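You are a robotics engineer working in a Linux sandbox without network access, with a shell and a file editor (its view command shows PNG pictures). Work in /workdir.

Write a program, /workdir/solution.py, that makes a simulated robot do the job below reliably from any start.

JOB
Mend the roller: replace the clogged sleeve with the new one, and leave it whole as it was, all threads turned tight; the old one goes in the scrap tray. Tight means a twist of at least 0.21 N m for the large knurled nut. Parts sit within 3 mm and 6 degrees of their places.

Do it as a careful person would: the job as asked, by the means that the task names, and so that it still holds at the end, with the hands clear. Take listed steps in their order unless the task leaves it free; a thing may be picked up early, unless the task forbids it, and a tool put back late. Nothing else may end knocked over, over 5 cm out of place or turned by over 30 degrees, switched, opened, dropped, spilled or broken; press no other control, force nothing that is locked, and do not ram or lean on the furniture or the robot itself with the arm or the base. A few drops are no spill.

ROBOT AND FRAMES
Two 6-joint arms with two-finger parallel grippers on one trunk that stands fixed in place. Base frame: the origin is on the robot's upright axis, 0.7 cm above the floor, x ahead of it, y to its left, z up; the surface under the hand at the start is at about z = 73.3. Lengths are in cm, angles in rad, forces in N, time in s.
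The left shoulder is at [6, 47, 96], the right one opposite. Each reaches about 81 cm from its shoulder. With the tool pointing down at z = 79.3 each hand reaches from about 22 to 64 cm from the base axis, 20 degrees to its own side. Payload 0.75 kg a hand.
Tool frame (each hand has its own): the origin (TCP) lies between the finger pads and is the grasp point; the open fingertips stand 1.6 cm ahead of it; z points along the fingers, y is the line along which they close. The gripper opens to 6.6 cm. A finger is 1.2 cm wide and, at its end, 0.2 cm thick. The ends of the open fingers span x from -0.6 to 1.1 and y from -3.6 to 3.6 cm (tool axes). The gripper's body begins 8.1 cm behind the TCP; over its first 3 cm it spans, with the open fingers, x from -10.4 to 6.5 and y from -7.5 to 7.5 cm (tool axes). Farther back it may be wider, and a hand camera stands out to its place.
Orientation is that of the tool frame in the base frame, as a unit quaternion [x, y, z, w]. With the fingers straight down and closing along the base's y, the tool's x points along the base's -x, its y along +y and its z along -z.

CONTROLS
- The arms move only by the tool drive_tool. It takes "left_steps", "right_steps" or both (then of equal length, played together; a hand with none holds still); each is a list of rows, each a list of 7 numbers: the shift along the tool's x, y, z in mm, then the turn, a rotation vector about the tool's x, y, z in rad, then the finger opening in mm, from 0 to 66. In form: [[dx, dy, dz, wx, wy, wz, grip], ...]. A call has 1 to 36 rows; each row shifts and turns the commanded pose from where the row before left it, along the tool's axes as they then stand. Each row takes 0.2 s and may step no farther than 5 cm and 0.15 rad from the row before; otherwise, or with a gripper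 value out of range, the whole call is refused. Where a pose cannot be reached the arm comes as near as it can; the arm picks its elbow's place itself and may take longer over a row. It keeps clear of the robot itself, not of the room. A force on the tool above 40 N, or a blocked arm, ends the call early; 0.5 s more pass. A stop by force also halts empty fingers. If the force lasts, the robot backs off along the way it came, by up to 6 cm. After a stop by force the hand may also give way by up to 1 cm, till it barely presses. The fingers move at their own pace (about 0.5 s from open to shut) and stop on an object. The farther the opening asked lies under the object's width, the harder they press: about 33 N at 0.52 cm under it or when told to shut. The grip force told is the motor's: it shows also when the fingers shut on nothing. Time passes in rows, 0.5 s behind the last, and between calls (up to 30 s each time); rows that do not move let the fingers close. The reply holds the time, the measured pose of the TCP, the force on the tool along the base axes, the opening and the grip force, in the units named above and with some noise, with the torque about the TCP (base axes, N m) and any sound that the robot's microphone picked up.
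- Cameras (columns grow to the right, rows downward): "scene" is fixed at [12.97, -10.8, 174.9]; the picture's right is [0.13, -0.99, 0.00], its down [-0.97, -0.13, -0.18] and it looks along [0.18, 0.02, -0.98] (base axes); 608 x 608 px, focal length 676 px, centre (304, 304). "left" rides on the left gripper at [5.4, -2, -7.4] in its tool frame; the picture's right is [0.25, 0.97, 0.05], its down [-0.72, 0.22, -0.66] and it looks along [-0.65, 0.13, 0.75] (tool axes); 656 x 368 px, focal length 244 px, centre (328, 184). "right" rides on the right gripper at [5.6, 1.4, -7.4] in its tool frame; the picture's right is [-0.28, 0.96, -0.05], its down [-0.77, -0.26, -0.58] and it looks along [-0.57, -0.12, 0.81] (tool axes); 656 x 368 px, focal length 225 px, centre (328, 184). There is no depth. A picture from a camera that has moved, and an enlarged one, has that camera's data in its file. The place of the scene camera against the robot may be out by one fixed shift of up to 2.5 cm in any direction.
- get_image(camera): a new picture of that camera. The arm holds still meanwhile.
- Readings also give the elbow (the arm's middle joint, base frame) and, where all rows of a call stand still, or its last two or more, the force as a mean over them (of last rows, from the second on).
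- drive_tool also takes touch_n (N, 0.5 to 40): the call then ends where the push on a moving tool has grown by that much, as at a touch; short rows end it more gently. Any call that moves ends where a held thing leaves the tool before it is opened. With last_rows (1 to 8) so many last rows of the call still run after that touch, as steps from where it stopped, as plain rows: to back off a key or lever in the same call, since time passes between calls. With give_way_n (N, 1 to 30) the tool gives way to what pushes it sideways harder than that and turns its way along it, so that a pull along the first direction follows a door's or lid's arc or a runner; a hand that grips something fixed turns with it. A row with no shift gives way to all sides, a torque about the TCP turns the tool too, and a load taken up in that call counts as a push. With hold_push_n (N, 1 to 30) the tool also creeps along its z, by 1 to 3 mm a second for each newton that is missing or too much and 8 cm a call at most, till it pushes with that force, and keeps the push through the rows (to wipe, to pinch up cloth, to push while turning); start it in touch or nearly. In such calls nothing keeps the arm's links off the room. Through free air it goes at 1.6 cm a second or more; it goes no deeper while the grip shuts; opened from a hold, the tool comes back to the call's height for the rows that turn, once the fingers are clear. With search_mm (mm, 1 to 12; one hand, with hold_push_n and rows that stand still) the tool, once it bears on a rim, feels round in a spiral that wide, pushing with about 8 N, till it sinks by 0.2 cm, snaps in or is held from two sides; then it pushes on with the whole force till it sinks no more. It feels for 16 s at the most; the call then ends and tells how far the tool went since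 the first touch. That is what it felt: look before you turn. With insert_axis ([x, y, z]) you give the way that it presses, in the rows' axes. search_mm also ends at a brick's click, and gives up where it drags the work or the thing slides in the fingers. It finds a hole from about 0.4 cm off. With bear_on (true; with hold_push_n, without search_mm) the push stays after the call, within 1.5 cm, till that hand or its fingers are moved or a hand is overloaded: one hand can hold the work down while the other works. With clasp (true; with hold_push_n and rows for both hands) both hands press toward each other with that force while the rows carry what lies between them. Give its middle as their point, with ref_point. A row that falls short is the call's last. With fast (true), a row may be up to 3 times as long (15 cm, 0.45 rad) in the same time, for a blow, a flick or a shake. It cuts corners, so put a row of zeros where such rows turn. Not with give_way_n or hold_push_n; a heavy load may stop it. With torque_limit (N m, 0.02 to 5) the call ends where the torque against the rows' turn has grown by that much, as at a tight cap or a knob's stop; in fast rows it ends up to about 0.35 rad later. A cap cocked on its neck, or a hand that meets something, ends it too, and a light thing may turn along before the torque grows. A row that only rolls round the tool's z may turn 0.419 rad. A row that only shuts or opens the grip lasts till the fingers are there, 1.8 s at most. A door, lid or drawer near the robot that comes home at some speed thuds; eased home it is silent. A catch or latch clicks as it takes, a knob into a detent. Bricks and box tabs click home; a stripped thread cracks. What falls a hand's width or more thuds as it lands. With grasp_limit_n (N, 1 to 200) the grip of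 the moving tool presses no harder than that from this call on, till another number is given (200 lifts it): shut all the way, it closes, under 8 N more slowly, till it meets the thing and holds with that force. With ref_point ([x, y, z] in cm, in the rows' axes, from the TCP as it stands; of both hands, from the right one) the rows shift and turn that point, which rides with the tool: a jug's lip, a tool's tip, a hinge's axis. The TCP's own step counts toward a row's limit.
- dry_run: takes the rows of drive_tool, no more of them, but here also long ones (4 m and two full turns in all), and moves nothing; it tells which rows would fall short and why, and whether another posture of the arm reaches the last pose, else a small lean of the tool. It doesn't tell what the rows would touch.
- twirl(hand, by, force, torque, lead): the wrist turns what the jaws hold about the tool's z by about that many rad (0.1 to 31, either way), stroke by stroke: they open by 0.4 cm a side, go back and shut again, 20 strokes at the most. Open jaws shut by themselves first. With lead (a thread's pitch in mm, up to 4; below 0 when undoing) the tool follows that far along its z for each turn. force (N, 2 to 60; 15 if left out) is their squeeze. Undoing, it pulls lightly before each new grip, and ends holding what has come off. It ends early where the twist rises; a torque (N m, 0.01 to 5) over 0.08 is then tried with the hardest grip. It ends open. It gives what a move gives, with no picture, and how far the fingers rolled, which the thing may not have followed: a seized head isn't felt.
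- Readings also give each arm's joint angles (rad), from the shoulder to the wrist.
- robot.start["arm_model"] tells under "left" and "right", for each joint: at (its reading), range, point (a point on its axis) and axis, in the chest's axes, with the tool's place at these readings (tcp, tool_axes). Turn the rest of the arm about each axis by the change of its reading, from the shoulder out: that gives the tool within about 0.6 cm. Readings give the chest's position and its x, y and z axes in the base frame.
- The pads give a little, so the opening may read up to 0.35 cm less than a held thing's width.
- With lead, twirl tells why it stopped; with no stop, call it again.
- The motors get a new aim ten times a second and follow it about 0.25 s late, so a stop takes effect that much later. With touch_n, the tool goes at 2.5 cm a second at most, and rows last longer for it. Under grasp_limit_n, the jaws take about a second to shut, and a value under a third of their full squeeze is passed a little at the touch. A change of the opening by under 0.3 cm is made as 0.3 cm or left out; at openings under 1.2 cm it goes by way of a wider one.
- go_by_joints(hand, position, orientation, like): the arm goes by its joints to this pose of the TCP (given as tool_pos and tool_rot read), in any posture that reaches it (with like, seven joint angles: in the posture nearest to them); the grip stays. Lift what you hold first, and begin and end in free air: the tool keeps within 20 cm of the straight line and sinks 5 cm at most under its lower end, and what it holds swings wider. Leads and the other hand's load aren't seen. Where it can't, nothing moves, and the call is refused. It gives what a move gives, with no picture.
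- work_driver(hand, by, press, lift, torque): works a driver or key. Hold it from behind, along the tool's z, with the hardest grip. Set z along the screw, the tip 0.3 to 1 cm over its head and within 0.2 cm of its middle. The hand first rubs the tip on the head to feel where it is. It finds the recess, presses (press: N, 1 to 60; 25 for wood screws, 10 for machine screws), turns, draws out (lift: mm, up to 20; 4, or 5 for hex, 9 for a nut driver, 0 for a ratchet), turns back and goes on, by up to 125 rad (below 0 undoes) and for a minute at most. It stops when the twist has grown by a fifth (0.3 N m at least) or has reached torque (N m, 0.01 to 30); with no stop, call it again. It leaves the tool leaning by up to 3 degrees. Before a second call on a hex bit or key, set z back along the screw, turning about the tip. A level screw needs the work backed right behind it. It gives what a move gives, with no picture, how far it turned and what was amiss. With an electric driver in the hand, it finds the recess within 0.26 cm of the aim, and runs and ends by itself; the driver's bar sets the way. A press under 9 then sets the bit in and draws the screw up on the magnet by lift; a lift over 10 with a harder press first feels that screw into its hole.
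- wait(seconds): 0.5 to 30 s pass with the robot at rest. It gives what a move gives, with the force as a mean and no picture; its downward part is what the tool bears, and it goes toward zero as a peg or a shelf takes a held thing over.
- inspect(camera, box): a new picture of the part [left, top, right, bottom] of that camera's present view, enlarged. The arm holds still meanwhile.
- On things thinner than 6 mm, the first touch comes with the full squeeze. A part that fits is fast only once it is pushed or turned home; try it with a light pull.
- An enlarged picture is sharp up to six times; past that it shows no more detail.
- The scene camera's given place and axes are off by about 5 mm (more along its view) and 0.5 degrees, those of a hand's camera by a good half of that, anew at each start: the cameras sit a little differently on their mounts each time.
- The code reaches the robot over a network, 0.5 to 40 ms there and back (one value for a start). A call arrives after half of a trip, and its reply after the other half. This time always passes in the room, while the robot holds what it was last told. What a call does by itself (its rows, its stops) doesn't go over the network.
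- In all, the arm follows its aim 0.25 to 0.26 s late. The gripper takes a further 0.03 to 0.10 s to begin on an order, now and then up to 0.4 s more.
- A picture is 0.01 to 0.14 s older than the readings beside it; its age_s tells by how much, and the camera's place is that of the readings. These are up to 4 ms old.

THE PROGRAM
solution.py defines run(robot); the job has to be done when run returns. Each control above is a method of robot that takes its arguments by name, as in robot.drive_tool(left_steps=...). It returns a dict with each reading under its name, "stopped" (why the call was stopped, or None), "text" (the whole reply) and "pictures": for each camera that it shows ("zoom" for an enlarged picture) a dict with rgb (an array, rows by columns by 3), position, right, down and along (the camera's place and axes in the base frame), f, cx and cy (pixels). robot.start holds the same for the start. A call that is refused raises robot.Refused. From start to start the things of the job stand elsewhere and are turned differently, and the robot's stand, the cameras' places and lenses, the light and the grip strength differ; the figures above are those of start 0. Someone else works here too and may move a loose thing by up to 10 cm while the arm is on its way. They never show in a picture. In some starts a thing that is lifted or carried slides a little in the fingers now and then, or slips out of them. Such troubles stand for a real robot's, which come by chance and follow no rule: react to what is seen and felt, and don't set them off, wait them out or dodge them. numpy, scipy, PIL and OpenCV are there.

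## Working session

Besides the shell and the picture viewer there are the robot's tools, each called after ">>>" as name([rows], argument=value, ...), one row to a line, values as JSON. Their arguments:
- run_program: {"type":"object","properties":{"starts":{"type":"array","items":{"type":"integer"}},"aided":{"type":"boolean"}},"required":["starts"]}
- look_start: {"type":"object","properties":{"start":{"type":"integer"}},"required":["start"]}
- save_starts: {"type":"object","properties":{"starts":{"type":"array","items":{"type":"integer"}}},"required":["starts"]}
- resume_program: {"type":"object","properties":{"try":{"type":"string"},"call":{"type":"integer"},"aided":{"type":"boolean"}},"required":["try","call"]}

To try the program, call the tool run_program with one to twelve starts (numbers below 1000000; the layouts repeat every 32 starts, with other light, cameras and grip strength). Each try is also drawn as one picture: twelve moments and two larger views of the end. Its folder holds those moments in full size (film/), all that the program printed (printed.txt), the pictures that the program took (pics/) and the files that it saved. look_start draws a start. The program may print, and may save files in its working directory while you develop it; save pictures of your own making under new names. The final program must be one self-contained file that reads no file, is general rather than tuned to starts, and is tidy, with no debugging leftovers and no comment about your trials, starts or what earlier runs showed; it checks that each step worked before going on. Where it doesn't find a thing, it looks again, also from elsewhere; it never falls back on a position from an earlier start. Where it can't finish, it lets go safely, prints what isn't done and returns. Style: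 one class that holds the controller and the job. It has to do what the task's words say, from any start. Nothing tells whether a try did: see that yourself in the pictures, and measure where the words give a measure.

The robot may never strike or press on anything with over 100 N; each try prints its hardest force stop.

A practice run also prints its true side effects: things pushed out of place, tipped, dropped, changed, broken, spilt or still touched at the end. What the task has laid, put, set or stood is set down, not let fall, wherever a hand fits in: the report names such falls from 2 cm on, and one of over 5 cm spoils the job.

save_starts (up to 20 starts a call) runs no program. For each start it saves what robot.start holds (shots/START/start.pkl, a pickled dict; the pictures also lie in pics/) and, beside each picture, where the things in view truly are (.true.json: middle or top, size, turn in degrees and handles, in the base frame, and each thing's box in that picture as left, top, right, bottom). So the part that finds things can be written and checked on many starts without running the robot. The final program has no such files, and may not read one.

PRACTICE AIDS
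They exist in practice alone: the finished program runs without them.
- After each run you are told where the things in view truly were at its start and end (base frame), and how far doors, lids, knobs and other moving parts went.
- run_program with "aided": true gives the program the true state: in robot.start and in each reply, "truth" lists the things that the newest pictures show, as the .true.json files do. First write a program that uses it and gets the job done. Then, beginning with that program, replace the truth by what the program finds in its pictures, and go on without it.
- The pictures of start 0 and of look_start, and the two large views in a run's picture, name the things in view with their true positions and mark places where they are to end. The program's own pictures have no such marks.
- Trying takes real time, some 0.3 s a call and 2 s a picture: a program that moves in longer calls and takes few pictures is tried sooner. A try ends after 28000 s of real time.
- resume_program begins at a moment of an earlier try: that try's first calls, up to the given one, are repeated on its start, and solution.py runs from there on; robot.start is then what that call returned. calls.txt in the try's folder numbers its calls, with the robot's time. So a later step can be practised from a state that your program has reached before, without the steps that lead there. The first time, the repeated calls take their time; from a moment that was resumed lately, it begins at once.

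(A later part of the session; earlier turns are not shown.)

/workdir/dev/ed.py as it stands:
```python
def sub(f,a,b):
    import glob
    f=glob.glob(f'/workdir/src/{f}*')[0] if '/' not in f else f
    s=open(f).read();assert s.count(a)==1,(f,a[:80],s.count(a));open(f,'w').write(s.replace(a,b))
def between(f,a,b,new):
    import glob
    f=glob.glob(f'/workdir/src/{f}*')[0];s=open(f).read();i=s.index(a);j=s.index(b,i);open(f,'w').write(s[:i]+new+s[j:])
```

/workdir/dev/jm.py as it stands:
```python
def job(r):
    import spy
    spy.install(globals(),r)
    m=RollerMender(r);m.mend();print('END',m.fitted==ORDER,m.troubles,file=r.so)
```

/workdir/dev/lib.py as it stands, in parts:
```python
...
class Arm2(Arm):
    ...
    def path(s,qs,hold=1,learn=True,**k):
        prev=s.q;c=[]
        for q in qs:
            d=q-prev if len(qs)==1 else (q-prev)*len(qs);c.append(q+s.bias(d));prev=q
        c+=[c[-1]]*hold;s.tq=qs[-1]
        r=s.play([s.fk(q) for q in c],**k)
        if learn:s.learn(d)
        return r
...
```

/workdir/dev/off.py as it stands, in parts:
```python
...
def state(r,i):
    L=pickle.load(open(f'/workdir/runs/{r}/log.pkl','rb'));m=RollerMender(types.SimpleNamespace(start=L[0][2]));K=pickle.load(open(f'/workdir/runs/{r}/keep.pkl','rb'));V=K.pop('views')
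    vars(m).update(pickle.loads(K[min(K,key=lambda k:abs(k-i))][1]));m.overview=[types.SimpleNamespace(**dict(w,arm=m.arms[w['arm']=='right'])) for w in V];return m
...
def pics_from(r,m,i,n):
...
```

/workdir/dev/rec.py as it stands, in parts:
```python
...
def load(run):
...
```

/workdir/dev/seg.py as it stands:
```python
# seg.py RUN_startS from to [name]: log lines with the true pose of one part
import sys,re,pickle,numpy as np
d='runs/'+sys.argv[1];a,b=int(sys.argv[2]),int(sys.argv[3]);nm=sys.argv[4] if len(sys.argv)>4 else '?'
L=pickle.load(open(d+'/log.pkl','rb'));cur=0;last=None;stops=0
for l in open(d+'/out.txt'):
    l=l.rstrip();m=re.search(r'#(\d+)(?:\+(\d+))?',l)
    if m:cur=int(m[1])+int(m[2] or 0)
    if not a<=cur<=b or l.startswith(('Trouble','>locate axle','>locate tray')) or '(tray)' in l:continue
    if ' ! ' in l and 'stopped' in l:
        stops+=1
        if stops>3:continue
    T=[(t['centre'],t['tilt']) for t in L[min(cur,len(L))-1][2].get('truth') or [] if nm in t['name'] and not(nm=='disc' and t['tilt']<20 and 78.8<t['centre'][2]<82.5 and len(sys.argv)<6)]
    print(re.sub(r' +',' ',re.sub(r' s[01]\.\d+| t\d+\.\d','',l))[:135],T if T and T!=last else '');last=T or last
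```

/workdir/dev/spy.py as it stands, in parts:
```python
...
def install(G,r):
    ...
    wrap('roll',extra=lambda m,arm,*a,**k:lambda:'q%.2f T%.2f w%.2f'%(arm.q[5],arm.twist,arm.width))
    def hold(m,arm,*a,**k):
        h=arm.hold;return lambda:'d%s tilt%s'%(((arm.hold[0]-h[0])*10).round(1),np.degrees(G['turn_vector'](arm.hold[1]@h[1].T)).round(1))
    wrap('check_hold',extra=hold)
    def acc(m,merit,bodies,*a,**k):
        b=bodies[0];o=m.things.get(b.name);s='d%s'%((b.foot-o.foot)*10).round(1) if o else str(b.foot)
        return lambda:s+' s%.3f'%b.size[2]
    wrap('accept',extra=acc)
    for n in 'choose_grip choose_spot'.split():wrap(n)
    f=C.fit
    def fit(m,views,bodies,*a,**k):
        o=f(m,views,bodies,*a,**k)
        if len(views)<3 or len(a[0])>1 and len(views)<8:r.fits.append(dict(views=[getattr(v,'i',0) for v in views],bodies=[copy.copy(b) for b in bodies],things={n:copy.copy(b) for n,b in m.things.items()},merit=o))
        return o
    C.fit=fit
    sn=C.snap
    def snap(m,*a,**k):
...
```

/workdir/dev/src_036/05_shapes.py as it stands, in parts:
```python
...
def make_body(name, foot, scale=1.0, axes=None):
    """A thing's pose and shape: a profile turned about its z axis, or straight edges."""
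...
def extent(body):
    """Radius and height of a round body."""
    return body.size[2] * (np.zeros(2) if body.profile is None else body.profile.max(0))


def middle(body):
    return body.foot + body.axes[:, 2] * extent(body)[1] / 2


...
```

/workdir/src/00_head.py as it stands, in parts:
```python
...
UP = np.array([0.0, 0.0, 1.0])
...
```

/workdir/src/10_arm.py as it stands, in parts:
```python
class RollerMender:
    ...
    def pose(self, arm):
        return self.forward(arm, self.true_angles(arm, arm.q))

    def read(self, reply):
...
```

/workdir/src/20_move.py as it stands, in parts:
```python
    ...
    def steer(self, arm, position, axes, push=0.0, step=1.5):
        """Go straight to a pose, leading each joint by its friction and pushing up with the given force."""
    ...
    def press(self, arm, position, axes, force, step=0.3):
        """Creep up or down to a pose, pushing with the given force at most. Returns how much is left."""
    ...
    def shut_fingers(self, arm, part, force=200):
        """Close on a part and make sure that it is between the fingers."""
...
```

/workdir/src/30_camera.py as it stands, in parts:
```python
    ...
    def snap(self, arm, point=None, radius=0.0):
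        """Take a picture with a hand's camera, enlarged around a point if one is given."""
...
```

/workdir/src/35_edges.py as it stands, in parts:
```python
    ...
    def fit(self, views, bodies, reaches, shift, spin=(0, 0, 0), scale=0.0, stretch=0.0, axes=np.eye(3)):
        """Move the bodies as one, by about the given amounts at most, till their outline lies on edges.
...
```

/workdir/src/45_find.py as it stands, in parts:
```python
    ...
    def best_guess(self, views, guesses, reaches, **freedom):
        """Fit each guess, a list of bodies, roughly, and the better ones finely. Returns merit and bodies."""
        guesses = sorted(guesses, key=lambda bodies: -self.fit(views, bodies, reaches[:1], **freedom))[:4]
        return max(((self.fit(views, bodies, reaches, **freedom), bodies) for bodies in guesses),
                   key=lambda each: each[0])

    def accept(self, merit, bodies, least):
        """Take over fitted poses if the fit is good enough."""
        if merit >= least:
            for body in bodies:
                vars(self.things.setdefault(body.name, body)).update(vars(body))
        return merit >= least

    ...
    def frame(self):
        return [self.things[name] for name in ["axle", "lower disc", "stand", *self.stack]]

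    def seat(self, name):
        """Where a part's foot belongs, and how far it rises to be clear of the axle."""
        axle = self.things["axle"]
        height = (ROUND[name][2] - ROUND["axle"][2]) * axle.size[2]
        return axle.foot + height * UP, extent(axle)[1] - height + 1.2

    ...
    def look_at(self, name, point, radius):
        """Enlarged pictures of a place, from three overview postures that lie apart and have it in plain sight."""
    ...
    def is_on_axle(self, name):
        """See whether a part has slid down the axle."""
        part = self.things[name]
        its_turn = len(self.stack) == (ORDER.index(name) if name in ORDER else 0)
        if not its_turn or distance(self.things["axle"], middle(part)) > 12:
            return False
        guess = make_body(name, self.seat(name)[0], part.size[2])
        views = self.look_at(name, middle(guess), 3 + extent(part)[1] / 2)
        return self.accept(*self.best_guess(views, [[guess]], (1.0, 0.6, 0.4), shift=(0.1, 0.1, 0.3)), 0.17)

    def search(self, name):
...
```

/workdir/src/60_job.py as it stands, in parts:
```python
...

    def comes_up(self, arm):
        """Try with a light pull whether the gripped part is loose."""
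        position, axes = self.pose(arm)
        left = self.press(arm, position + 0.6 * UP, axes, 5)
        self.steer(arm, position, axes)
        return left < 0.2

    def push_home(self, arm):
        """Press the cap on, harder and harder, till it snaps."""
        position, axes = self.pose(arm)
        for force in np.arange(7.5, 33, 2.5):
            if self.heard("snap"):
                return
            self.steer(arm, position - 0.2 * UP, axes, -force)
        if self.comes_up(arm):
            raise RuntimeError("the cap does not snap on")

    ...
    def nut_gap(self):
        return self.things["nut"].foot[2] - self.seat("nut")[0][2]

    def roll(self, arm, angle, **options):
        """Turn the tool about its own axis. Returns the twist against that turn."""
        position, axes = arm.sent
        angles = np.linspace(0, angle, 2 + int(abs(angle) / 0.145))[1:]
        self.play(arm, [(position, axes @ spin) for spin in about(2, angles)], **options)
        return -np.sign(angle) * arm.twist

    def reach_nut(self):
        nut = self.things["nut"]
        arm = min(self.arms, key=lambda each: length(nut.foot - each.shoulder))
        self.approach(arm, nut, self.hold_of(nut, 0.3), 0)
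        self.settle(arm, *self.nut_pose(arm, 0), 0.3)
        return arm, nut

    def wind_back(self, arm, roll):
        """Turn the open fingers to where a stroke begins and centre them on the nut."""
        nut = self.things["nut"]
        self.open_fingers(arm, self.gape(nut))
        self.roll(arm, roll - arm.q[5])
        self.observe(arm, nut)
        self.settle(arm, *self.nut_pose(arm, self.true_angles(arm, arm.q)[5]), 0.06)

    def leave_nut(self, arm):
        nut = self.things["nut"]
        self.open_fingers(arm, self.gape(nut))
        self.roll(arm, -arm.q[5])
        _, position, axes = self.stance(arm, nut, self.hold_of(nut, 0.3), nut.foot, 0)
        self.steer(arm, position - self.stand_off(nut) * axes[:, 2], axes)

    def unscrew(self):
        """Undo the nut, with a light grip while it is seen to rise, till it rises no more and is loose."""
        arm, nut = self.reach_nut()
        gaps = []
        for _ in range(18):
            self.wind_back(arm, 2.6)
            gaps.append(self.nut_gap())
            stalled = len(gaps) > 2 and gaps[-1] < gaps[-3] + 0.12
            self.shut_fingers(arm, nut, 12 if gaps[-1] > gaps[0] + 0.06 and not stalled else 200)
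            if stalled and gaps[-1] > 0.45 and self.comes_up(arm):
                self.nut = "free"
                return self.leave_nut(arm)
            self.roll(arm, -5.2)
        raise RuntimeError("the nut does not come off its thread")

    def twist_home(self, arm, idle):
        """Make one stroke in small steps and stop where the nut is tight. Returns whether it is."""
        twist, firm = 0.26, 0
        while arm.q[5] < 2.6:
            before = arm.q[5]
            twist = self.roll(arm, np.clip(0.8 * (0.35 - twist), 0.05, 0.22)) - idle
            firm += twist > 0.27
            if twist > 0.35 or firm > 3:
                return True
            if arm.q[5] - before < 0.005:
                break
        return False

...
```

View /workdir/runs/039_start112/film.png

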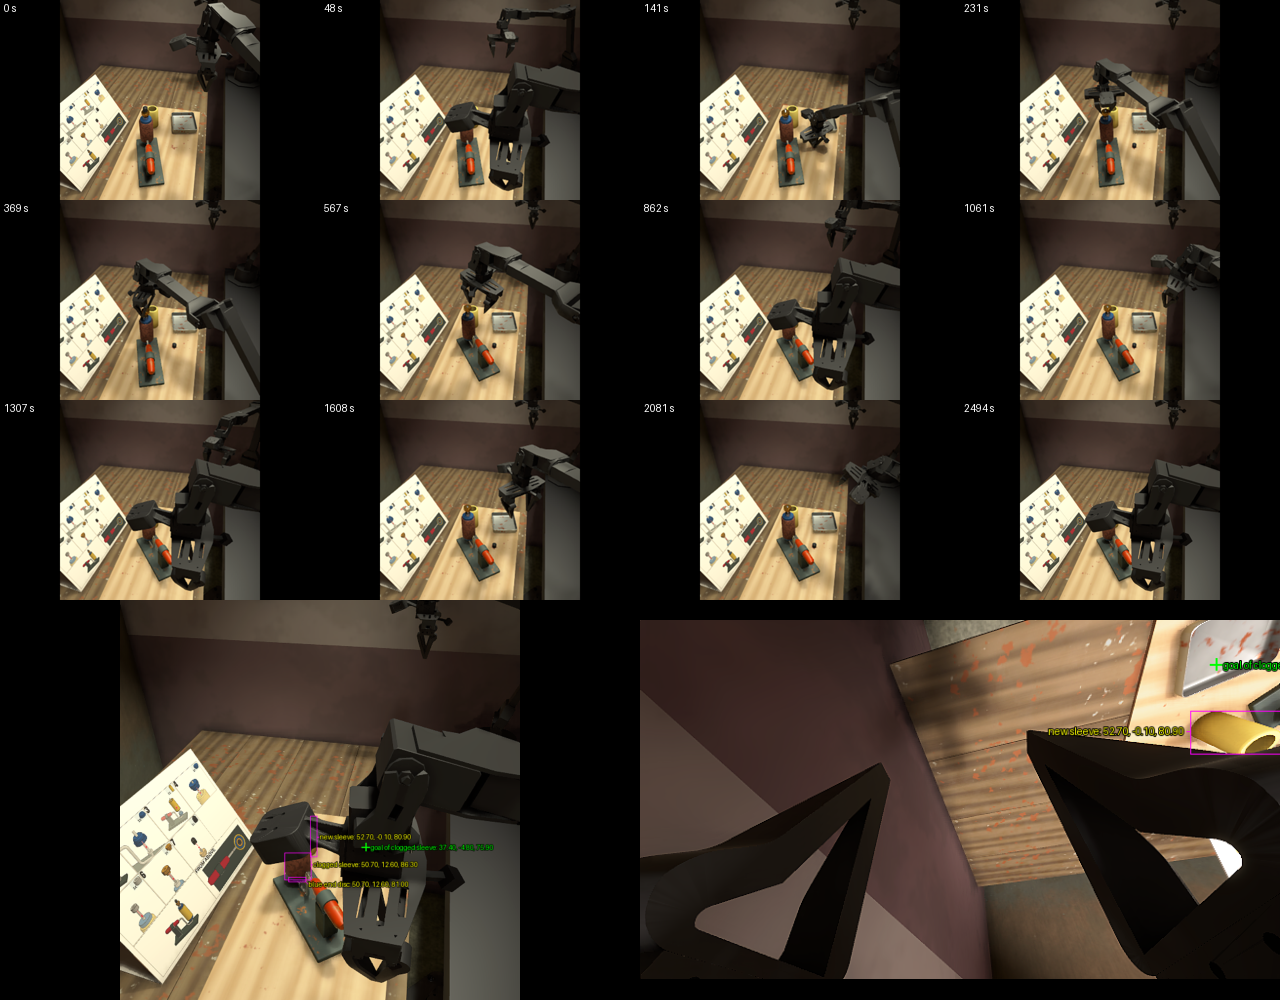

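```bash
cd /workdir && python3 dev/seg.py 039_start112 257 420 nut | head -20; python3 dev/seg.py 038_start46 254 330 nut | head -20; cat dev/off.py; cat dev/jd.py
```

```text
 accept 0.03 (axle lower disc old sleeve) 0.12 =False #257+0 d[-11.2 -7.7 -0.9] [([50.7, 12.6, 96.1], 0)]
 >search axle #257 
 accept 0.15 (axle lower disc old sleeve) 0.10 =True #315+0 d[ -3. -21.3 -1.9] 
>locate nut #330 
 >is_on_axle nut #330 
 accept 0.07 (nut) 0.17 =False #345+0 d[ -2. -21.5 -14.3] 
 >recognise nut [51.12 14.53 75.42] #345 
 accept 0.07 (nut) 0.23 =False #356+0 d[ 3.3 -10.4 -177.5] 
 >search nut #356 
 >recognise nut [51.75 12. 75.42] #415 
>free_hand #254 [([45.0, 7.2, 94.8], 0)]
 accept 0.28 (axle lower disc old sleeve) 0.12 =True #273+0 d[0.4 0.8 0.6] 
>locate nut #288 
 >is_on_axle nut #288 
 accept 0.43 (nut) 0.17 =True #298+0 d[-0.4 0.2 0.6] 
>unscrew #298 
 accept 0.34 (nut) 0.18 =True #303+0 d[ 0.3 -0.1 -1.1] 
 settle left [45.54 7.55 95.96] 0.30 = #303+1 e[ 1.6 -0.2 -0.8] F[-14. 15. -3.] w6.58 
 roll left 2.62 =0.08 #305+1 q2.59 T-0.08 w4.79 
 accept 0.33 (nut) 0.18 =True #308+0 d[ 0. -0.3 -0.2] 
 settle left [45.55 7.52 95.94] 0.06 = #308+3 e[ 0.3 -0.1 0.5] F[-3. 3. 1.] w4.79 
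 shut_fingers left nut 200 = #311+2 w3.05 33N 
 roll left -5.20 =0.08 #313+1 q-2.60 T0.08 w3.02 
 roll left 5.20 =0.04 #316+1 q2.60 T-0.04 w4.83 
 accept 0.38 (nut) 0.18 =True #319+0 d[-0.2 0.3 0.4] 
 settle left [45.52 7.55 95.98] 0.06 = #319+7 e[ 0.4 -0.4 -0.2] F[-5. 5. -4.] w4.83 
 shut_fingers left nut 200 = #326+2 w3.02 33N [([45.0, 7.2, 95.0], 0)]
 roll left -5.20 =0.13 #328+1 q-2.60 T0.13 w3.02 [([45.0, 7.1, 94.8], 1)]
import pickle,types,glob,sys,time
sys.path.insert(0,'/workdir/dev')
from rec import load
exec(compile(''.join(open(f).read() for f in sorted(glob.glob('/workdir/src/*.py'))),'/workdir/solution.py','exec'))
def truth(L,upto=None):
    T={}
    for n,k,d in L[:upto]:
        for t in d.get('truth') or []:
            nm=t['name']
            if nm=='blue end disc' and t['tilt']<20 and 78.5<t['centre'][2]<82.5: nm='lower disc'
            T[nm]=t
    return T
def views(run):
    L=load(run);m=RollerMender(types.SimpleNamespace(start=L[0][2]));V=[]
    for i,(n,k,d) in enumerate(L):
        if 'left_tool_pos' in d:m.read(d)
        if n in('get_image','inspect') and k['camera']!='scene':
            V.append(m.make_view(m.arms[k['camera']=='right'],next(iter(d['pictures'].values()))));V[-1].i=i;V[-1].zoom=n=='inspect'
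    return m,V,L
def mont(ims,cols,fn='/workdir/dev/m.png',sc=1):
    h=max(i.shape[0] for i in ims);w=max(i.shape[1] for i in ims);W=np.zeros((h*-(-len(ims)//cols),w*cols,3),np.uint8)
    for k,i in enumerate(ims): W[h*(k//cols):,w*(k%cols):][:i.shape[0],:i.shape[1]]=i if i.ndim==3 else i[...,None]
    cv2.imwrite(fn,cv2.resize(W,None,fx=sc,fy=sc,interpolation=cv2.INTER_AREA)[...,::-1])
def gam(im,g=.55): return (255*(im/255.)**g).astype(np.uint8)
def calibrated(r):
    m,V,L=views(r);m.table,A=pickle.load(open(f'/workdir/runs/{r}/cal.pkl','rb'))
    for a,x in zip(m.arms,A):a.flaws,a.camera_shift,a.camera_turn=x
    m.locate_views(V);return m,V,L
def draw(m,v,bodies,size=300,g=.7,crop=True,pad=1.25):
    P=m.outline_in_sight(v,bodies)[0]
    if len(P)<10:return None
    p=project(v,P);c=(p.min(0)+p.max(0))/2;k=size/(np.ptp(p,axis=0).max()*pad+10)
    M=np.array([[k,0,size/2-k*c[0]],[0,k,size/2-k*c[1]]]);im=cv2.warpAffine(gam(v.rgb,g),M,(size,size),flags=cv2.INTER_CUBIC)
    for x,y in np.rint(p*k+M[:,2]).astype(int):im[y,x]=(0,255,0)
    return im
def state(r,i):
    L=pickle.load(open(f'/workdir/runs/{r}/log.pkl','rb'));m=RollerMender(types.SimpleNamespace(start=L[0][2]));K=pickle.load(open(f'/workdir/runs/{r}/keep.pkl','rb'));V=K.pop('views')
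    vars(m).update(pickle.loads(K[min(K,key=lambda k:abs(k-i))][1]));m.overview=[types.SimpleNamespace(**dict(w,arm=m.arms[w['arm']=='right'])) for w in V];return m
np.set_printoptions(precision=2,suppress=True,linewidth=200)
def survey_of(r):
    L=pickle.load(open(f'/workdir/runs/{r}/log.pkl','rb'));m=RollerMender(types.SimpleNamespace(start=L[0][2]));V=[]
    F=sorted([f for f in glob.glob(f'/workdir/runs/{r}/pics/*.png') if not f.split('/')[-1].startswith('000')],key=lambda f:int(f.split('/')[-1].split('_')[0]))
    m.table,A=pickle.load(open(f'/workdir/runs/{r}/cal.pkl','rb'));m.board=m.table+.9
    for a,x in zip(m.arms,A):a.flaws,a.camera_shift,a.camera_turn=x
    for i,(n,k,d) in enumerate(L[:70]):
        if 'left_tool_pos' in d:m.read(d)
        if n=='get_image' and len(V)<16:
            p=dict(next(iter(d['pictures'].values())),rgb=cv2.imread(F[len(V)])[...,::-1]);V.append(m.make_view(m.arms[k['camera']=='right'],p))
    m.overview=V;return m,V,truth(L,60)
def pics_from(r,m,i,n):
    d='/workdir/runs/'+r;L=pickle.load(open(d+'/log.pkl','rb'));F=sorted([f for f in glob.glob(d+'/pics/*.png') if not f.split('/')[-1].startswith('000')],key=lambda f:int(f.split('/')[-1].split('_')[0]))
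    I=[i for i,(n,k,x) in enumerate(L) if i for p in (x.get('pictures') or {})];file=dict(zip(I[::-1],F[::-1]));V=[]
    for j in range(i,len(L)):
        nm,k,x=L[j]
        if 'left_tool_pos' in x:m.read(x)
        if nm in('get_image','inspect'):
            V.append(m.make_view(m.arms[k['camera']=='right'],dict(next(iter(x['pictures'].values())),rgb=cv2.imread(file[j])[...,::-1])))
            if len(V)==n:break
    return V,truth(L,j+1)
def job(r):
    """drop test: lets each part fall once in mid carry"""
    import spy
    C=RollerMender;hv=C.hover;done=set();rg=np.random.default_rng(int(abs(r.start['left_tool_pos'][0])*1000))
    def hover(m,arm,foot,rise):
        n=arm.load.name
        if n not in done:
            done.add(n);p,a=m.pose(arm);_,g,ga=m.stance(arm,arm.load,arm.hold,foot,rise)
            u=rg.uniform(.5,1);g=p+u*(g-p);g[2]=p[2];m.steer(arm,g,a)
            if u>.75:m.steer(arm,g-rg.uniform(0,.7)*(arm.load.foot[2]-m.board)*UP,a)
            print('DROP',n,arm.load.foot);arm.opening=66.;m.play(arm,[arm.sent]*4);arm.opening=0.;m.play(arm,[arm.sent]*4)
        hv(m,arm,foot,rise)
    C.hover=hover
    def stop(m,n):raise SystemExit
    C.put_on=stop
    spy.install(globals(),r)
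    m=C(r);m.troubles=-10
    try:m.mend()
    except SystemExit:print('ALL PARKED',file=r.so)
```

```bash
cd /workdir && export OMP_NUM_THREADS=1 OPENBLAS_NUM_THREADS=1 && python3 - <<'E'
import sys;sys.path.insert(0,'dev')
from ed import *
between('60','    def unscrew(self):','    def twist_home','''    def unscrew(self):
        """Undo the nut, with the hardest grip till it is seen to rise, and no farther than it takes to free it."""
        arm, nut = self.reach_nut()
        gaps = []
        for stroke in range(16):
            self.wind_back(arm, 2.6)
            gaps.append(self.nut_gap())
            nearly_off = gaps[-1] > 0.42
            if stroke or not nearly_off:
                self.shut_fingers(arm, nut, 12 if gaps[-1] > gaps[0] + 0.06 else 200)
                self.roll(arm, -5.2)
            if nearly_off:
                self.shut_fingers(arm, nut)
                if self.comes_up(arm):
                    self.nut = "free"
                    return self.leave_nut(arm)
        raise RuntimeError("the nut does not come off its thread")

''')
between('60','    def comes_up(self','    def push_home','''    def comes_up(self, arm):
        """Try with a light pull whether the gripped part is loose: it has to rise, and the frame has to stay."""
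        position, axes = self.pose(arm)
        lift = 0.6 - self.press(arm, position + 0.6 * UP, axes, 5)
        rest = [copy(body) for body in self.frame() if body is not self.part]
        if lift > 0.4:
            self.fit([self.snap(arm, self.things["bush"].foot, 4.5)], rest, (0.8, 0.3, 0.2), shift=0.4)
        self.steer(arm, position, axes)
        return lift > max(0.4, 2 * (rest[0].foot - self.things["axle"].foot)[2])

''')
sub('45','''        guess = make_body(name, self.seat(name)[0], part.size[2])
        views = self.look_at(name, middle(guess), 3 + extent(part)[1] / 2)
        return self.accept(*self.best_guess(views, [[guess]], (1.0, 0.6, 0.4), shift=(0.1, 0.1, 0.3)), 0.17)
''','''        guesses = [[make_body(name, self.seat(name)[0] + gap * UP, part.size[2])] for gap in (0, 0.4, 0.8, 1.2)]
        views = self.look_at(name, middle(*guesses[1]), 3 + extent(part)[1] / 2)
        return self.accept(*self.best_guess(views, guesses, (0.6, 0.4, 0.4), shift=(0.15, 0.15, 0.2)), 0.17)
''')
E
cat > dev/c12.py <<'E'
from off import *
for r,i in (('039_start112',330),('039_start112',486),('038_start46',288)):
    m=state(r,i);V,T=pics_from(r,m,i,3);m.look_at=lambda *a:V
    acc=m.accept
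    m.accept=lambda merit,b,l:print(r,merit,b[0].foot-m.seat(b[0].name)[0])
    m.is_on_axle('nut')
    m.stack=m.stack+['nut'];m.things['nut'].foot=m.seat('nut')[0]+.9*UP;m.things['cap'].foot=m.seat('cap')[0];m.is_on_axle('cap')
E
cd dev && python3 c12.py; cd ..; grep -h -A1 ">is_on_axle" runs/03[0-9]_*/out.txt | grep accept | awk '{print $2,$3,$4,$5,$6}' | sort | uniq -c | sort -k2 | awk '{printf "%s %s %s; ",$2,$3,$5}'
```

```text
039_start112 0.41358992 [ 0.09 -0.02  0.98]
039_start112 0.077916816 [-0.59  0.01  0.45]
039_start112 0.42161414 [ 0.03 -0.    1.03]
039_start112 0.07267177 [-0.41  0.15  0.36]
038_start46 0.4253956 [-0.08 -0.05  0.98]
038_start46 0.089362785 [-0.12  0.23 -0.2 ]
0.01 (bush) =False; 0.02 (bush) =False; 0.02 (bush) =False; 0.02 (cap) =False; 0.02 (cap) =False; 0.02 (new 0.17; 0.03 (cap) =False; 0.03 (nut) =False; 0.04 (bush) =False; 0.04 (bush) =False; 0.04 (cap) =False; 0.04 (nut) =False; 0.05 (bush) =False; 0.05 (bush) =False; 0.05 (nut) =False; 0.05 (nut) =False; 0.05 (nut) =False; 0.05 (nut) =False; 0.06 (cap) =False; 0.06 (nut) =False; 0.06 (nut) =False; 0.06 (nut) =False; 0.07 (cap) =False; 0.07 (disc) =False; 0.07 (nut) =False; 0.07 (nut) =False; 0.07 (nut) =False; 0.07 (nut) =False; 0.07 (nut) =False; 0.07 (nut) =False; 0.07 (nut) =False; 0.07 (nut) =False; 0.08 (cap) =False; 0.08 (disc) =False; 0.08 (disc) =False; 0.08 (disc) =False; 0.08 (disc) =False; 0.09 (cap) =False; 0.09 (disc) =False; 0.09 (disc) =False; 0.10 (disc) =False; 0.10 (disc) =False; 0.10 (disc) =False; 0.12 (disc) =False; 0.14 (disc) =False; 0.32 (nut) =True; 0.37 (nut) =True; 0.43 (disc) =True; 0.43 (nut) =True; 0.48 (cap) =True; 
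```

```bash
cd /workdir && export OMP_NUM_THREADS=1 OPENBLAS_NUM_THREADS=1 && cat > dev/c12.py <<'E'
from off import *
import re
for f in sorted(glob.glob('/workdir/runs/03[1-9]_*/out.txt')):
  r=f.split('/')[-2]
  for nm,i in re.findall(r'>is_on_axle (.*) #(\d+)\n  accept',open(f).read())[:2]:
    i=int(i)
    try:m=state(r,i);V,T=pics_from(r,m,i,3)
    except Exception as e:print(r,'skip');continue
    m.look_at=lambda *a:V;o=[]
    m.accept=lambda merit,b,l:o.append('%s %.2f'%(b[0].name,merit))
    m.is_on_axle(nm)
    if m.stack:
        top=m.stack.pop();m.doubtful.append(top);m.is_on_axle(top)
    print(r,' | '.join(o))
E
cd dev && python3 c12.py
```

```text
(no output)
```

```bash
cd /workdir/dev && export OMP_NUM_THREADS=1 OPENBLAS_NUM_THREADS=1 && sed -i 's|#(\\d+)\\n  accept|#(\\d+).*\\n +accept|' c12.py && python3 c12.py
```

```text
031_start44 cap 0.48 | nut 0.32
031_start46 nut 0.32 | bush 0.22
031_start46 disc 0.10 | old sleeve 0.24
035_start43 cap 0.05 | nut 0.28
036_start65 nut 0.38 | bush 0.24
036_start67 new sleeve 0.03
038_start108 disc 0.43 | old sleeve 0.24
038_start46 nut 0.43 | bush 0.26
039_start112 nut 0.41 | bush 0.28
039_start112 nut 0.42 | bush 0.31
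```

```bash
cd /workdir && sed -i 's/shift=(0.15, 0.15, 0.2)), 0.17)/shift=(0.15, 0.15, 0.2)), 0.18)/' src/45_find.py && sed -i "s/for n in 'choose_grip choose_spot'.split()/for n in 'choose_grip choose_spot comes_up'.split()/" dev/spy.py && sh dev/build.sh dev/jm.py; python3 -c "import solution"
```

```text
(no output)
```

>>> run_program(starts=[112,120,121,122,123,124,125,126,127,128], aided=true)

```text
start 112: the program ran to its end; ended at 1383 s after 1120 calls; force stops 0; side effects: none; picture: runs/040_start112/film.png
truly, at the start (base frame, cm): blue end disc middle [51.0, 14.8, 81.0], turned -68.0 degrees; new sleeve middle [52.7, -0.1, 80.9], turned -61.0 degrees; blue end disc middle [51.0, 14.8, 91.6], turned -68.0 degrees; steel bush middle [51.0, 14.8, 93.5], turned -68.0 degrees; large knurled nut middle [51.0, 14.8, 95.2], turned -68.0 degrees; black tip cap middle [51.0, 14.8, 97.7], turned -68.0 degrees; clogged sleeve middle [51.0, 14.8, 86.3], turned -68.0 degrees; scrap top [37.3, -4.8, 75.9], turned 105.0 degrees; paint roller frame middle [47.8, 22.5, 86.6], turned -68.0 degrees; roller job board middle [45.2, 13.2, 75.1], turned -87.0 degrees
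truly, at the end (base frame, cm): blue end disc middle [51.1, 14.6, 81.0], turned -69.0 degrees; new sleeve middle [51.1, 14.6, 86.3], turned -54.0 degrees; blue end disc middle [51.1, 14.6, 91.6], turned -9.0 degrees; steel bush middle [51.1, 14.6, 93.4], turned -47.0 degrees; large knurled nut middle [51.0, 14.6, 95.2], turned -50.0 degrees; black tip cap middle [51.0, 14.6, 97.7], turned -65.0 degrees; clogged sleeve middle [37.3, -4.8, 81.3], turned -98.0 degrees; scrap top [37.4, -4.8, 75.9], turned 105.0 degrees
park: the disc cannot be brought to its place as it is held #387
free_hand: the disc cannot be brought to its place as it is held #391
free_hand: the disc cannot be brought to its place as it is held #395
free_hand: there is no level place under the disc #439
END True 4

start 120: the program ran to its end; ended at 1278 s after 1045 calls; force stops 0; side effects: none; picture: runs/040_start120/film.png
truly, at the start (base frame, cm): blue end disc middle [42.5, 7.9, 80.5], turned -54.0 degrees; new sleeve middle [57.9, 4.2, 80.4], turned -79.0 degrees; blue end disc middle [42.5, 7.9, 91.0], turned -54.0 degrees; steel bush middle [42.5, 7.9, 92.8], turned -54.0 degrees; large knurled nut middle [42.5, 7.9, 94.5], turned -54.0 degrees; black tip cap middle [42.5, 7.9, 97.0], turned -54.0 degrees; clogged sleeve middle [42.5, 7.9, 85.7], turned -54.0 degrees; scrap top [49.0, -10.8, 75.4], turned 132.0 degrees; paint roller frame middle [37.6, 14.6, 86.0], turned -54.0 degrees; roller job board middle [40.5, 5.9, 74.6], turned -43.0 degrees; scrap tray middle [49.0, -10.8, 76.2], turned 132.0 degrees; roller leaflet middle [55.4, 35.1, 87.5], turned -40.0 degrees
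truly, at the end (base frame, cm): blue end disc middle [42.6, 7.7, 80.5], turned -55.0 degrees; new sleeve middle [42.5, 7.6, 85.7], turned -88.0 degrees; blue end disc middle [42.5, 7.7, 91.0], turned -26.0 degrees; steel bush middle [42.5, 7.8, 92.8], turned 172.0 degrees; large knurled nut middle [42.6, 7.8, 94.5], turned -2.0 degrees; black tip cap middle [42.6, 7.8, 97.0], turned -61.0 degrees; clogged sleeve middle [49.3, -10.7, 80.8], turned 7.0 degrees; scrap top [49.0, -10.9, 75.4], turned 132.0 degrees; roller leaflet middle [55.4, 35.1, 87.5], turned -40.0 degrees
END True 0

start 121: the program ran to its end; ended at 1121 s after 935 calls; force stops 0; side effects: none; picture: runs/040_start121/film.png
truly, at the start (base frame, cm): blue end disc middle [43.3, 6.5, 80.0], turned -90.0 degrees; new sleeve middle [55.6, 2.2, 79.9], turned -170.0 degrees; blue end disc middle [43.3, 6.5, 90.1], turned -90.0 degrees; steel bush middle [43.3, 6.5, 91.8], turned -90.0 degrees; large knurled nut middle [43.3, 6.5, 93.5], turned -90.0 degrees; black tip cap middle [43.3, 6.5, 95.9], turned -90.0 degrees; clogged sleeve middle [43.3, 6.5, 85.0], turned -90.0 degrees; scrap top [37.9, -8.2, 75.1], turned 83.0 degrees; paint roller frame middle [43.3, 14.5, 85.3], turned -90.0 degrees; scrap tray middle [37.9, -8.2, 75.9], turned 83.0 degrees; roller job board middle [41.6, 2.9, 74.3], turned -88.0 degrees
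truly, at the end (base frame, cm): blue end disc middle [43.2, 6.7, 80.0], turned -90.0 degrees; new sleeve middle [43.3, 6.7, 85.0], turned -166.0 degrees; blue end disc middle [43.3, 6.6, 90.1], turned -82.0 degrees; steel bush middle [43.3, 6.6, 91.8], turned -82.0 degrees; large knurled nut middle [43.3, 6.6, 93.5], turned 9.0 degrees; black tip cap middle [43.3, 6.6, 95.9], turned -90.0 degrees; clogged sleeve middle [37.8, -8.4, 80.3], turned -97.0 degrees; scrap top [37.9, -8.2, 75.1], turned 83.0 degrees
END True 0

start 122: the program ran to its end; ended at 1273 s after 1024 calls; force stops 0; side effects: none; picture: runs/040_start122/film.png
truly, at the start (base frame, cm): blue end disc middle [40.6, 0.9, 79.5], turned -91.0 degrees; new sleeve middle [44.0, -25.2, 79.4], turned 154.0 degrees; blue end disc middle [40.6, 0.9, 89.9], turned -91.0 degrees; steel bush middle [40.6, 0.9, 91.7], turned -91.0 degrees; large knurled nut middle [40.6, 0.9, 93.4], turned -91.0 degrees; black tip cap middle [40.6, 0.9, 95.8], turned -91.0 degrees; clogged sleeve middle [40.6, 0.9, 84.7], turned -91.0 degrees; scrap top [25.2, -22.6, 74.5], turned 91.0 degrees; paint roller frame middle [40.7, 9.1, 84.9], turned -91.0 degrees; scrap tray middle [25.2, -22.6, 75.2], turned 91.0 degrees; roller job board middle [34.9, -2.8, 73.6], turned -96.0 degrees
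truly, at the end (base frame, cm): blue end disc middle [40.3, 1.0, 79.5], turned -93.0 degrees; new sleeve middle [40.4, 1.1, 84.7], turned 175.0 degrees; blue end disc middle [40.3, 1.0, 89.9], turned -93.0 degrees; steel bush middle [40.3, 0.9, 91.6], turned -94.0 degrees; large knurled nut middle [40.3, 0.9, 93.3], turned -109.0 degrees; black tip cap middle [40.3, 0.9, 95.8], turned -91.0 degrees; clogged sleeve middle [25.4, -22.0, 79.8], turned -121.0 degrees; scrap top [25.2, -22.5, 74.5], turned 91.0 degrees
END True 0

start 123: the program ran to its end; ended at 1309 s after 1081 calls; force stops 0; side effects: none; picture: runs/040_start123/film.png
truly, at the start (base frame, cm): blue end disc middle [45.8, 6.5, 80.1], turned -106.0 degrees; new sleeve middle [50.5, -11.8, 80.0], turned 5.0 degrees; blue end disc middle [45.8, 6.5, 89.1], turned -106.0 degrees; steel bush middle [45.8, 6.5, 90.7], turned -106.0 degrees; large knurled nut middle [45.8, 6.5, 92.3], turned 153.0 degrees; black tip cap middle [45.8, 6.5, 94.4], turned -106.0 degrees; clogged sleeve middle [45.8, 6.5, 84.6], turned -106.0 degrees; scrap top [34.7, -16.1, 75.8], turned 90.0 degrees; scrap tray middle [34.7, -16.1, 76.6], turned 90.0 degrees; paint roller frame middle [47.7, 13.4, 84.9], turned -106.0 degrees; roller job board middle [44.1, 3.7, 75.0], turned -93.0 degrees
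truly, at the end (base frame, cm): blue end disc middle [43.7, 6.7, 80.1], turned -112.0 degrees; new sleeve middle [43.7, 6.8, 84.6], turned 24.0 degrees; blue end disc middle [43.8, 6.7, 89.2], turned -122.0 degrees; steel bush middle [43.7, 6.7, 90.7], turned -115.0 degrees; large knurled nut middle [43.7, 6.7, 92.2], turned 168.0 degrees; black tip cap middle [43.7, 6.7, 94.4], turned -102.0 degrees; clogged sleeve middle [34.7, -16.2, 80.4], turned -124.0 degrees; scrap top [34.7, -16.2, 75.8], turned 90.0 degrees
put_on: the disc is not where it was #539
END True 1

start 124: the program ran to its end; ended at 1540 s after 1255 calls; force stops 2, the hardest at 40 N; side effects: none; picture: runs/040_start124/film.png
truly, at the start (base frame, cm): blue end disc middle [40.4, 2.8, 79.6], turned -87.0 degrees; new sleeve middle [48.8, -9.4, 79.4], turned 91.0 degrees; blue end disc middle [40.4, 2.8, 89.9], turned -87.0 degrees; steel bush middle [40.4, 2.8, 91.7], turned -87.0 degrees; large knurled nut middle [40.4, 2.8, 93.4], turned -86.0 degrees; black tip cap middle [40.4, 2.8, 95.9], turned -87.0 degrees; clogged sleeve middle [40.4, 2.8, 84.7], turned -87.0 degrees; scrap top [29.1, -19.6, 74.6], turned 94.0 degrees; scrap tray middle [29.1, -19.6, 75.4], turned 94.0 degrees; paint roller frame middle [39.9, 11.0, 85.0], turned -87.0 degrees; roller job board middle [36.1, 0.4, 73.7], turned -88.0 degrees
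truly, at the end (base frame, cm): new sleeve middle [40.3, 2.8, 84.7], turned 106.0 degrees; blue end disc middle [40.2, 2.7, 89.9], turned -72.0 degrees; steel bush middle [40.3, 2.7, 91.7], turned -75.0 degrees; large knurled nut middle [40.3, 2.7, 93.4], turned 27.0 degrees; black tip cap middle [40.3, 2.7, 95.9], turned -85.0 degrees; clogged sleeve middle [29.0, -19.8, 79.9], turned -87.0 degrees; scrap top [29.1, -19.6, 74.6], turned 94.0 degrees
unscrew: the left arm was stopped #134
unscrew: the left arm was stopped #266
unscrew: the left arm was stopped #348
put_on: the disc is not where it was #741
END True 4

start 125: the program ran to its end; ended at 1167 s after 959 calls; force stops 0; side effects: none; picture: runs/040_start125/film.png
truly, at the start (base frame, cm): new sleeve middle [35.8, -13.1, 79.9], turned 164.0 degrees; blue end disc middle [38.3, 4.3, 89.2], turned -89.0 degrees; steel bush middle [38.3, 4.3, 90.8], turned -89.0 degrees; large knurled nut middle [38.3, 4.4, 92.3], turned -89.0 degrees; black tip cap middle [38.3, 4.4, 94.5], turned -89.0 degrees; clogged sleeve middle [38.3, 4.3, 84.6], turned -89.0 degrees; scrap top [25.8, -15.6, 75.7], turned 85.0 degrees; paint roller frame middle [38.2, 11.6, 84.9], turned -89.0 degrees; scrap tray middle [25.8, -15.6, 76.5], turned 85.0 degrees; roller job board middle [34.9, 1.8, 74.8], turned -95.0 degrees; roller leaflet middle [67.8, 9.2, 87.6], turned -84.0 degrees
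truly, at the end (base frame, cm): blue end disc middle [37.9, 4.4, 80.0], turned -92.0 degrees; new sleeve middle [37.9, 4.4, 84.6], turned 177.0 degrees; blue end disc middle [37.9, 4.4, 89.2], turned -91.0 degrees; steel bush middle [37.9, 4.3, 90.8], turned -98.0 degrees; large knurled nut middle [37.9, 4.3, 92.3], turned 169.0 degrees; black tip cap middle [37.9, 4.3, 94.5], turned -28.0 degrees; clogged sleeve middle [25.9, -15.7, 80.4], turned -104.0 degrees; scrap top [25.8, -15.6, 75.7], turned 85.0 degrees
END True 0

start 126: the program ran to its end; ended at 1129 s after 958 calls; force stops 0; side effects: none; picture: runs/040_start126/film.png
truly, at the start (base frame, cm): blue end disc middle [37.5, 1.9, 79.9], turned -89.0 degrees; new sleeve middle [46.6, -2.5, 79.8], turned 113.0 degrees; blue end disc middle [37.5, 1.9, 90.3], turned -89.0 degrees; steel bush middle [37.5, 1.9, 92.2], turned -89.0 degrees; large knurled nut middle [37.5, 1.9, 94.0], turned -79.0 degrees; black tip cap middle [37.5, 1.9, 96.4], turned -89.0 degrees; clogged sleeve middle [37.5, 1.9, 85.1], turned -89.0 degrees; scrap top [27.8, -18.0, 74.8], turned 91.0 degrees; paint roller frame middle [37.4, 10.1, 85.4], turned -89.0 degrees; scrap tray middle [27.8, -18.0, 75.6], turned 91.0 degrees; roller job board middle [33.4, 0.5, 74.0], turned -85.0 degrees
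truly, at the end (base frame, cm): new sleeve middle [37.5, 1.9, 85.1], turned 112.0 degrees; blue end disc middle [37.5, 1.8, 90.3], turned -90.0 degrees; steel bush middle [37.4, 1.8, 92.1], turned 165.0 degrees; large knurled nut middle [37.4, 1.8, 93.8], turned -93.0 degrees; black tip cap middle [37.4, 1.8, 96.4], turned -89.0 degrees; clogged sleeve middle [27.7, -18.0, 80.2], turned -104.0 degrees; scrap top [27.8, -18.0, 74.8], turned 91.0 degrees
END True 0

start 127: the program ran to its end; ended at 1261 s after 1095 calls; force stops 0; side effects: none; picture: runs/040_start127/film.png
truly, at the start (base frame, cm): blue end disc middle [42.2, 3.4, 80.2], turned -114.0 degrees; new sleeve middle [39.9, -10.8, 80.1], turned -124.0 degrees; blue end disc middle [42.2, 3.4, 90.3], turned -114.0 degrees; steel bush middle [42.2, 3.4, 92.1], turned -114.0 degrees; large knurled nut middle [42.2, 3.4, 94.0], turned 90.0 degrees; black tip cap middle [42.2, 3.4, 96.2], turned -114.0 degrees; clogged sleeve middle [42.2, 3.4, 85.3], turned -114.0 degrees; scrap top [29.3, -16.4, 75.3], turned 85.0 degrees; scrap tray middle [29.3, -16.4, 76.1], turned 85.0 degrees; paint roller frame middle [45.6, 10.7, 85.5], turned -114.0 degrees; roller job board middle [39.1, 2.4, 74.5], turned -95.0 degrees
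truly, at the end (base frame, cm): blue end disc middle [41.9, 3.4, 80.2], turned -117.0 degrees; new sleeve middle [41.9, 3.4, 85.2], turned -132.0 degrees; blue end disc middle [41.9, 3.4, 90.3], turned -152.0 degrees; steel bush middle [41.9, 3.5, 92.1], turned -121.0 degrees; large knurled nut middle [41.8, 3.5, 93.7], turned -24.0 degrees; black tip cap middle [41.8, 3.5, 96.2], turned -118.0 degrees; clogged sleeve middle [29.3, -16.4, 80.5], turned -131.0 degrees; scrap top [29.3, -16.4, 75.3], turned 85.0 degrees
put_on: the disc is not where it was #502
END True 1

start 128: the program ran to its end; ended at 1304 s after 1106 calls; force stops 0; side effects: none; picture: runs/040_start128/film.png
truly, at the start (base frame, cm): blue end disc middle [37.2, -2.4, 79.1], turned -86.0 degrees; new sleeve middle [39.5, -22.4, 79.1], turned -85.0 degrees; blue end disc middle [37.2, -2.4, 88.6], turned -86.0 degrees; steel bush middle [37.2, -2.4, 90.2], turned -86.0 degrees; large knurled nut middle [37.2, -2.4, 92.0], turned 149.0 degrees; black tip cap middle [37.2, -2.4, 94.1], turned -86.0 degrees; clogged sleeve middle [37.2, -2.4, 83.9], turned -86.0 degrees; scrap top [26.4, -21.8, 74.7], turned 86.0 degrees; paint roller frame middle [36.7, 5.1, 84.1], turned -86.0 degrees; scrap tray middle [26.4, -21.8, 75.5], turned 86.0 degrees; roller job board middle [34.2, -5.0, 73.8], turned -93.0 degrees; roller leaflet middle [68.9, -6.6, 86.6], turned -79.0 degrees
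truly, at the end (base frame, cm): blue end disc middle [36.9, -2.4, 79.2], turned -87.0 degrees; new sleeve middle [36.9, -2.4, 83.9], turned -68.0 degrees; blue end disc middle [36.9, -2.4, 88.6], turned -86.0 degrees; steel bush middle [36.9, -2.4, 90.2], turned 6.0 degrees; large knurled nut middle [36.8, -2.4, 91.8], turned -66.0 degrees; black tip cap middle [36.8, -2.4, 94.1], turned -88.0 degrees; clogged sleeve middle [26.3, -22.1, 79.5], turned -108.0 degrees; scrap top [26.4, -21.7, 74.7], turned 86.0 degrees
put_on: the bush is not where it was #626
END True 1
```

```bash
cd /workdir && python3 dev/seg.py 040_start112 360 470 disc | cut -c1-170 | head -40; echo; grep -h "stopped in" runs/040_start124/out.txt | cut -c1-140; python3 - <<'E'
import pickle,numpy as np
for run,h,rg,nm in (('040_start124','left',[*range(130,135),*range(262,267),*range(344,349)],'nut'),):
  L=pickle.load(open(f'runs/{run}/log.pkl','rb'))
  for i in rg:
    n,a,r=L[i][:3]
    T=[t['centre'] for t in r.get('truth') or [] if nm in t['name']]
    print(i,n[:5],str(a.get(h+'_steps'))[:40],r.get(h+'_tool_pos'),r.get(h+'_wrist_force'),r.get(h+'_gripper_width'),(r.get(h+'_joint angles') or [])[1:4:2],T)
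E
```

```text
 accept 0.28 (axle lower disc stand) 0.13 =True #363+0 d[ 0.2 -0.3 -0. ] [([50.9, 14.8, 91.6], 180)]
 settle left [50.88 14.73 95.5 ] 0.15 = #363+1 e[-0.2 0.1 1.4] F[ 2. -1. 4.] w6.60 
 accept 0.29 (axle lower disc stand) 0.13 =True #366+0 d[-0.4 0.3 0.2] 
 settle left [51.15 14.53 94.24] = #366+1 e[0.4 0.3 0.9] F[ 1. -1. 3.] w6.60 
 press left [51.15 14.53 93.64] 5 =0.07 #367+2 e[-0.2 0.1 0.7] F[ 15. -10. 0.] w6.60 
 shut_fingers left disc = #369+2 w4.64 33N 
 press left [51.15 14.53 94.84] 15 =0.05 #371+4 e[-0.9 0.8 -0.5] F[ 3. -2. -6.] w4.64 [([50.9, 14.8, 92.7], 180)]
 press left [ 51.15 14.53 102.11] 12.50 =-0.32 #375+11 e[-0. 0.5 3.2] F[-13. 9. -5.] w4.64 [([51.0, 14.7, 100.4], 180)]
 accept 0.34 (disc) 0.15 =True #388+0 d[-0.2 0.3 1. ] 
 check_hold left = #386+2 d[ 0.1 -0. -0.7] tilt[0.1 0.5 0.1] 
 choose_spot left =[58.8 3.45 75.41] #388+0 
park RAISED the disc cannot be brought to its place as it is held 
>free_hand #388 
 press left [ 51.15 14.57 104.44] 12.50 1.00 =-0.35 #388+4 e[-1.2 -0.4 3.5] F[-2. 2. -7.] w4.64 [([50.8, 14.7, 102.7], 180)]
 choose_spot left =[58.8 3.45 75.41] #392+0 
 choose_spot left =[64.65 5.4 75.41] #392+0 
free_hand RAISED the disc cannot be brought to its place as it is held 
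>free_hand #392 
 press left [ 51.03 14.53 106.78] 12.50 1.00 =0.04 #392+4 e[-0.4 -0.6 -0.4] F[14. -9. 3.] w4.64 [([50.8, 14.6, 104.7], 180)]
 choose_spot left =[64.65 5.4 75.41] #396+0 
 choose_spot left =[64.65 5.4 75.41] #396+0 
free_hand RAISED the disc cannot be brought to its place as it is held 
>free_hand #396 
 press left [ 50.99 14.47 108.74] 12.50 1.00 =-0.14 #396+5 e[-2.6 1.8 1.4] F[-7. 4. -1.] w4.64 [([50.6, 14.7, 107.0], 179)]
 choose_spot left =[64.65 5.4 75.41] #401+0 
 choose_spot left =[64.65 7.35 75.41] #401+0 
 settle left [63.83 7.47 85.04] 0.20 = #408+4 e[-1.8 0.5 -4.2] F[-6. 5. -3.] w4.64 [([64.3, 7.7, 82.7], 154)]
 press left [63.83 7.47 78.74] 7.50 =-0.36 #412+28 e[-2.2 1.3 -3.6] F[ 19. -16. -6.] w4.64 [([64.3, 7.8, 76.4], 154)]
free_hand RAISED there is no level place under the disc 
>free_hand #440 
 press left [63.6 7.59 80.38] 12.50 1.00 =0.08 #440+4 e[-0.3 -0. -0.8] F[ 7. -6. 0.] w4.64 [([64.2, 7.7, 78.3], 154)]
 choose_spot left =[49.05 -6.3 75.41] #444+0 
 choose_spot left =[49.05 -6.3 75.41] #444+0 
 settle left [48.25 -6.08 85.04] 0.20 = #452+1 e[-0.5 -1.1 2. ] F[-0. 0. 3.] w4.64 [([48.9, -6.2, 83.2], 154)]

      ! 134 178.0 stopped in row 6 (left hand): the held thing left the tool; the commanded pose is now the measured one
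      ! 266 399.2 stopped in row 2 (left hand): the force on the tool passed its limit at 40 N (the readings are from after the stop); the c
      ! 348 501.9 stopped in row 2 (left hand): the force on the tool passed its limit at 40 N (the readings are from after the stop); the c
130 drive [[-1.0, -0.2, 5.9, 0.009, -0.016, 0.001, [40.01, 2.21, 94.66] [5.1, -3.9, 0.5] 4.81 [0.789, 0.724] [[40.3, 2.8, 93.4]]
131 drive [[8.4, -2.7, -4.8, -0.014, 0.026, -0.011 [40.32, 1.86, 95.75] [-13.6, 16.2, -4.5] 4.81 [0.787, 0.693] [[40.3, 2.8, 93.4]]
132 drive [[0.0, 0.0, 0.0, 0.0, 0.0, 0.0, 0.0]] [40.48, 2.06, 95.71] [-2.7, 2.8, 5.5] 2.99 [0.787, 0.693] [[40.3, 2.8, 93.4]]
133 drive [[0.0, 0.0, 0.0, 0.0, 0.0, 0.0, 0.0]] [40.48, 2.06, 95.71] [-2.5, 2.7, 4.9] 2.99 [0.787, 0.693] [[40.3, 2.8, 93.4]]
134 drive [[0.0, 0.0, 0.0, -0.0, -0.0, -0.144, 0.0 [41.91, 2.66, 95.73] [-9.5, 11.7, -4.6] 0.0 [0.784, 0.702] [[40.3, 2.8, 93.4]]
262 drive [[0.0, 0.0, 0.0, 0.0, 0.0, 0.0, 0.0]] [40.09, 2.15, 95.36] [-11.9, 15.2, -0.4] 3.07 [0.798, 0.688] [[40.3, 2.8, 93.9]]
263 drive [[0.0, 0.0, 0.0, -0.0, -0.0, -0.144, 0.0 [40.11, 2.22, 95.31] [1.2, -0.4, 5.9] 3.02 [0.808, 0.667] [[40.3, 2.8, 94.0]]
264 drive [[0.0, 0.0, 0.0, 0.0, 0.0, 0.0, 0.0]] [40.11, 2.22, 95.31] [2.0, -1.1, 6.0] 2.99 [0.81, 0.667] [[40.3, 2.8, 94.0]]
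265 drive [[-0.9, 0.1, -2.7, -0.008, -0.011, 0.001 [40.09, 2.24, 95.32] [-10.0, 13.3, -5.5] 2.99 [0.817, 0.651] [[40.3, 2.8, 94.0]]
266 drive [[1.1, 0.0, -23.5, 0.022, 0.037, 0.001,  [40.06, 2.23, 95.34] [-2.6, 1.0, -5.4] 2.99 [0.829, 0.627] [[40.3, 2.8, 94.0]]
344 drive [[0.0, 0.0, 0.0, 0.0, 0.0, 0.0, 0.0]] [40.06, 2.1, 95.34] [-6.8, 9.3, 0.2] 2.99 [0.794, 0.693] [[40.2, 2.8, 94.0]]
345 drive [[0.0, 0.0, 0.0, 0.0, -0.0, -0.144, 0.0] [40.05, 2.05, 95.41] [8.7, -11.5, 9.0] 2.99 [0.801, 0.679] [[40.3, 2.7, 94.2]]
346 drive [[0.0, 0.0, 0.0, 0.0, 0.0, 0.0, 0.0]] [40.06, 2.05, 95.41] [9.1, -10.1, 9.0] 2.99 [0.801, 0.679] [[40.3, 2.7, 94.2]]
347 drive [[0.8, 0.1, -3.4, -0.002, -0.002, 0.012, [40.04, 2.07, 95.41] [-14.7, 18.2, -6.8] 2.99 [0.805, 0.672] [[40.3, 2.7, 94.2]]
348 drive [[1.6, -0.1, -29.1, 0.028, 0.046, 0.001, [40.09, 2.07, 95.46] [2.7, -4.4, -3.1] 2.99 [0.82, 0.641] [[40.3, 2.7, 94.2]]
```

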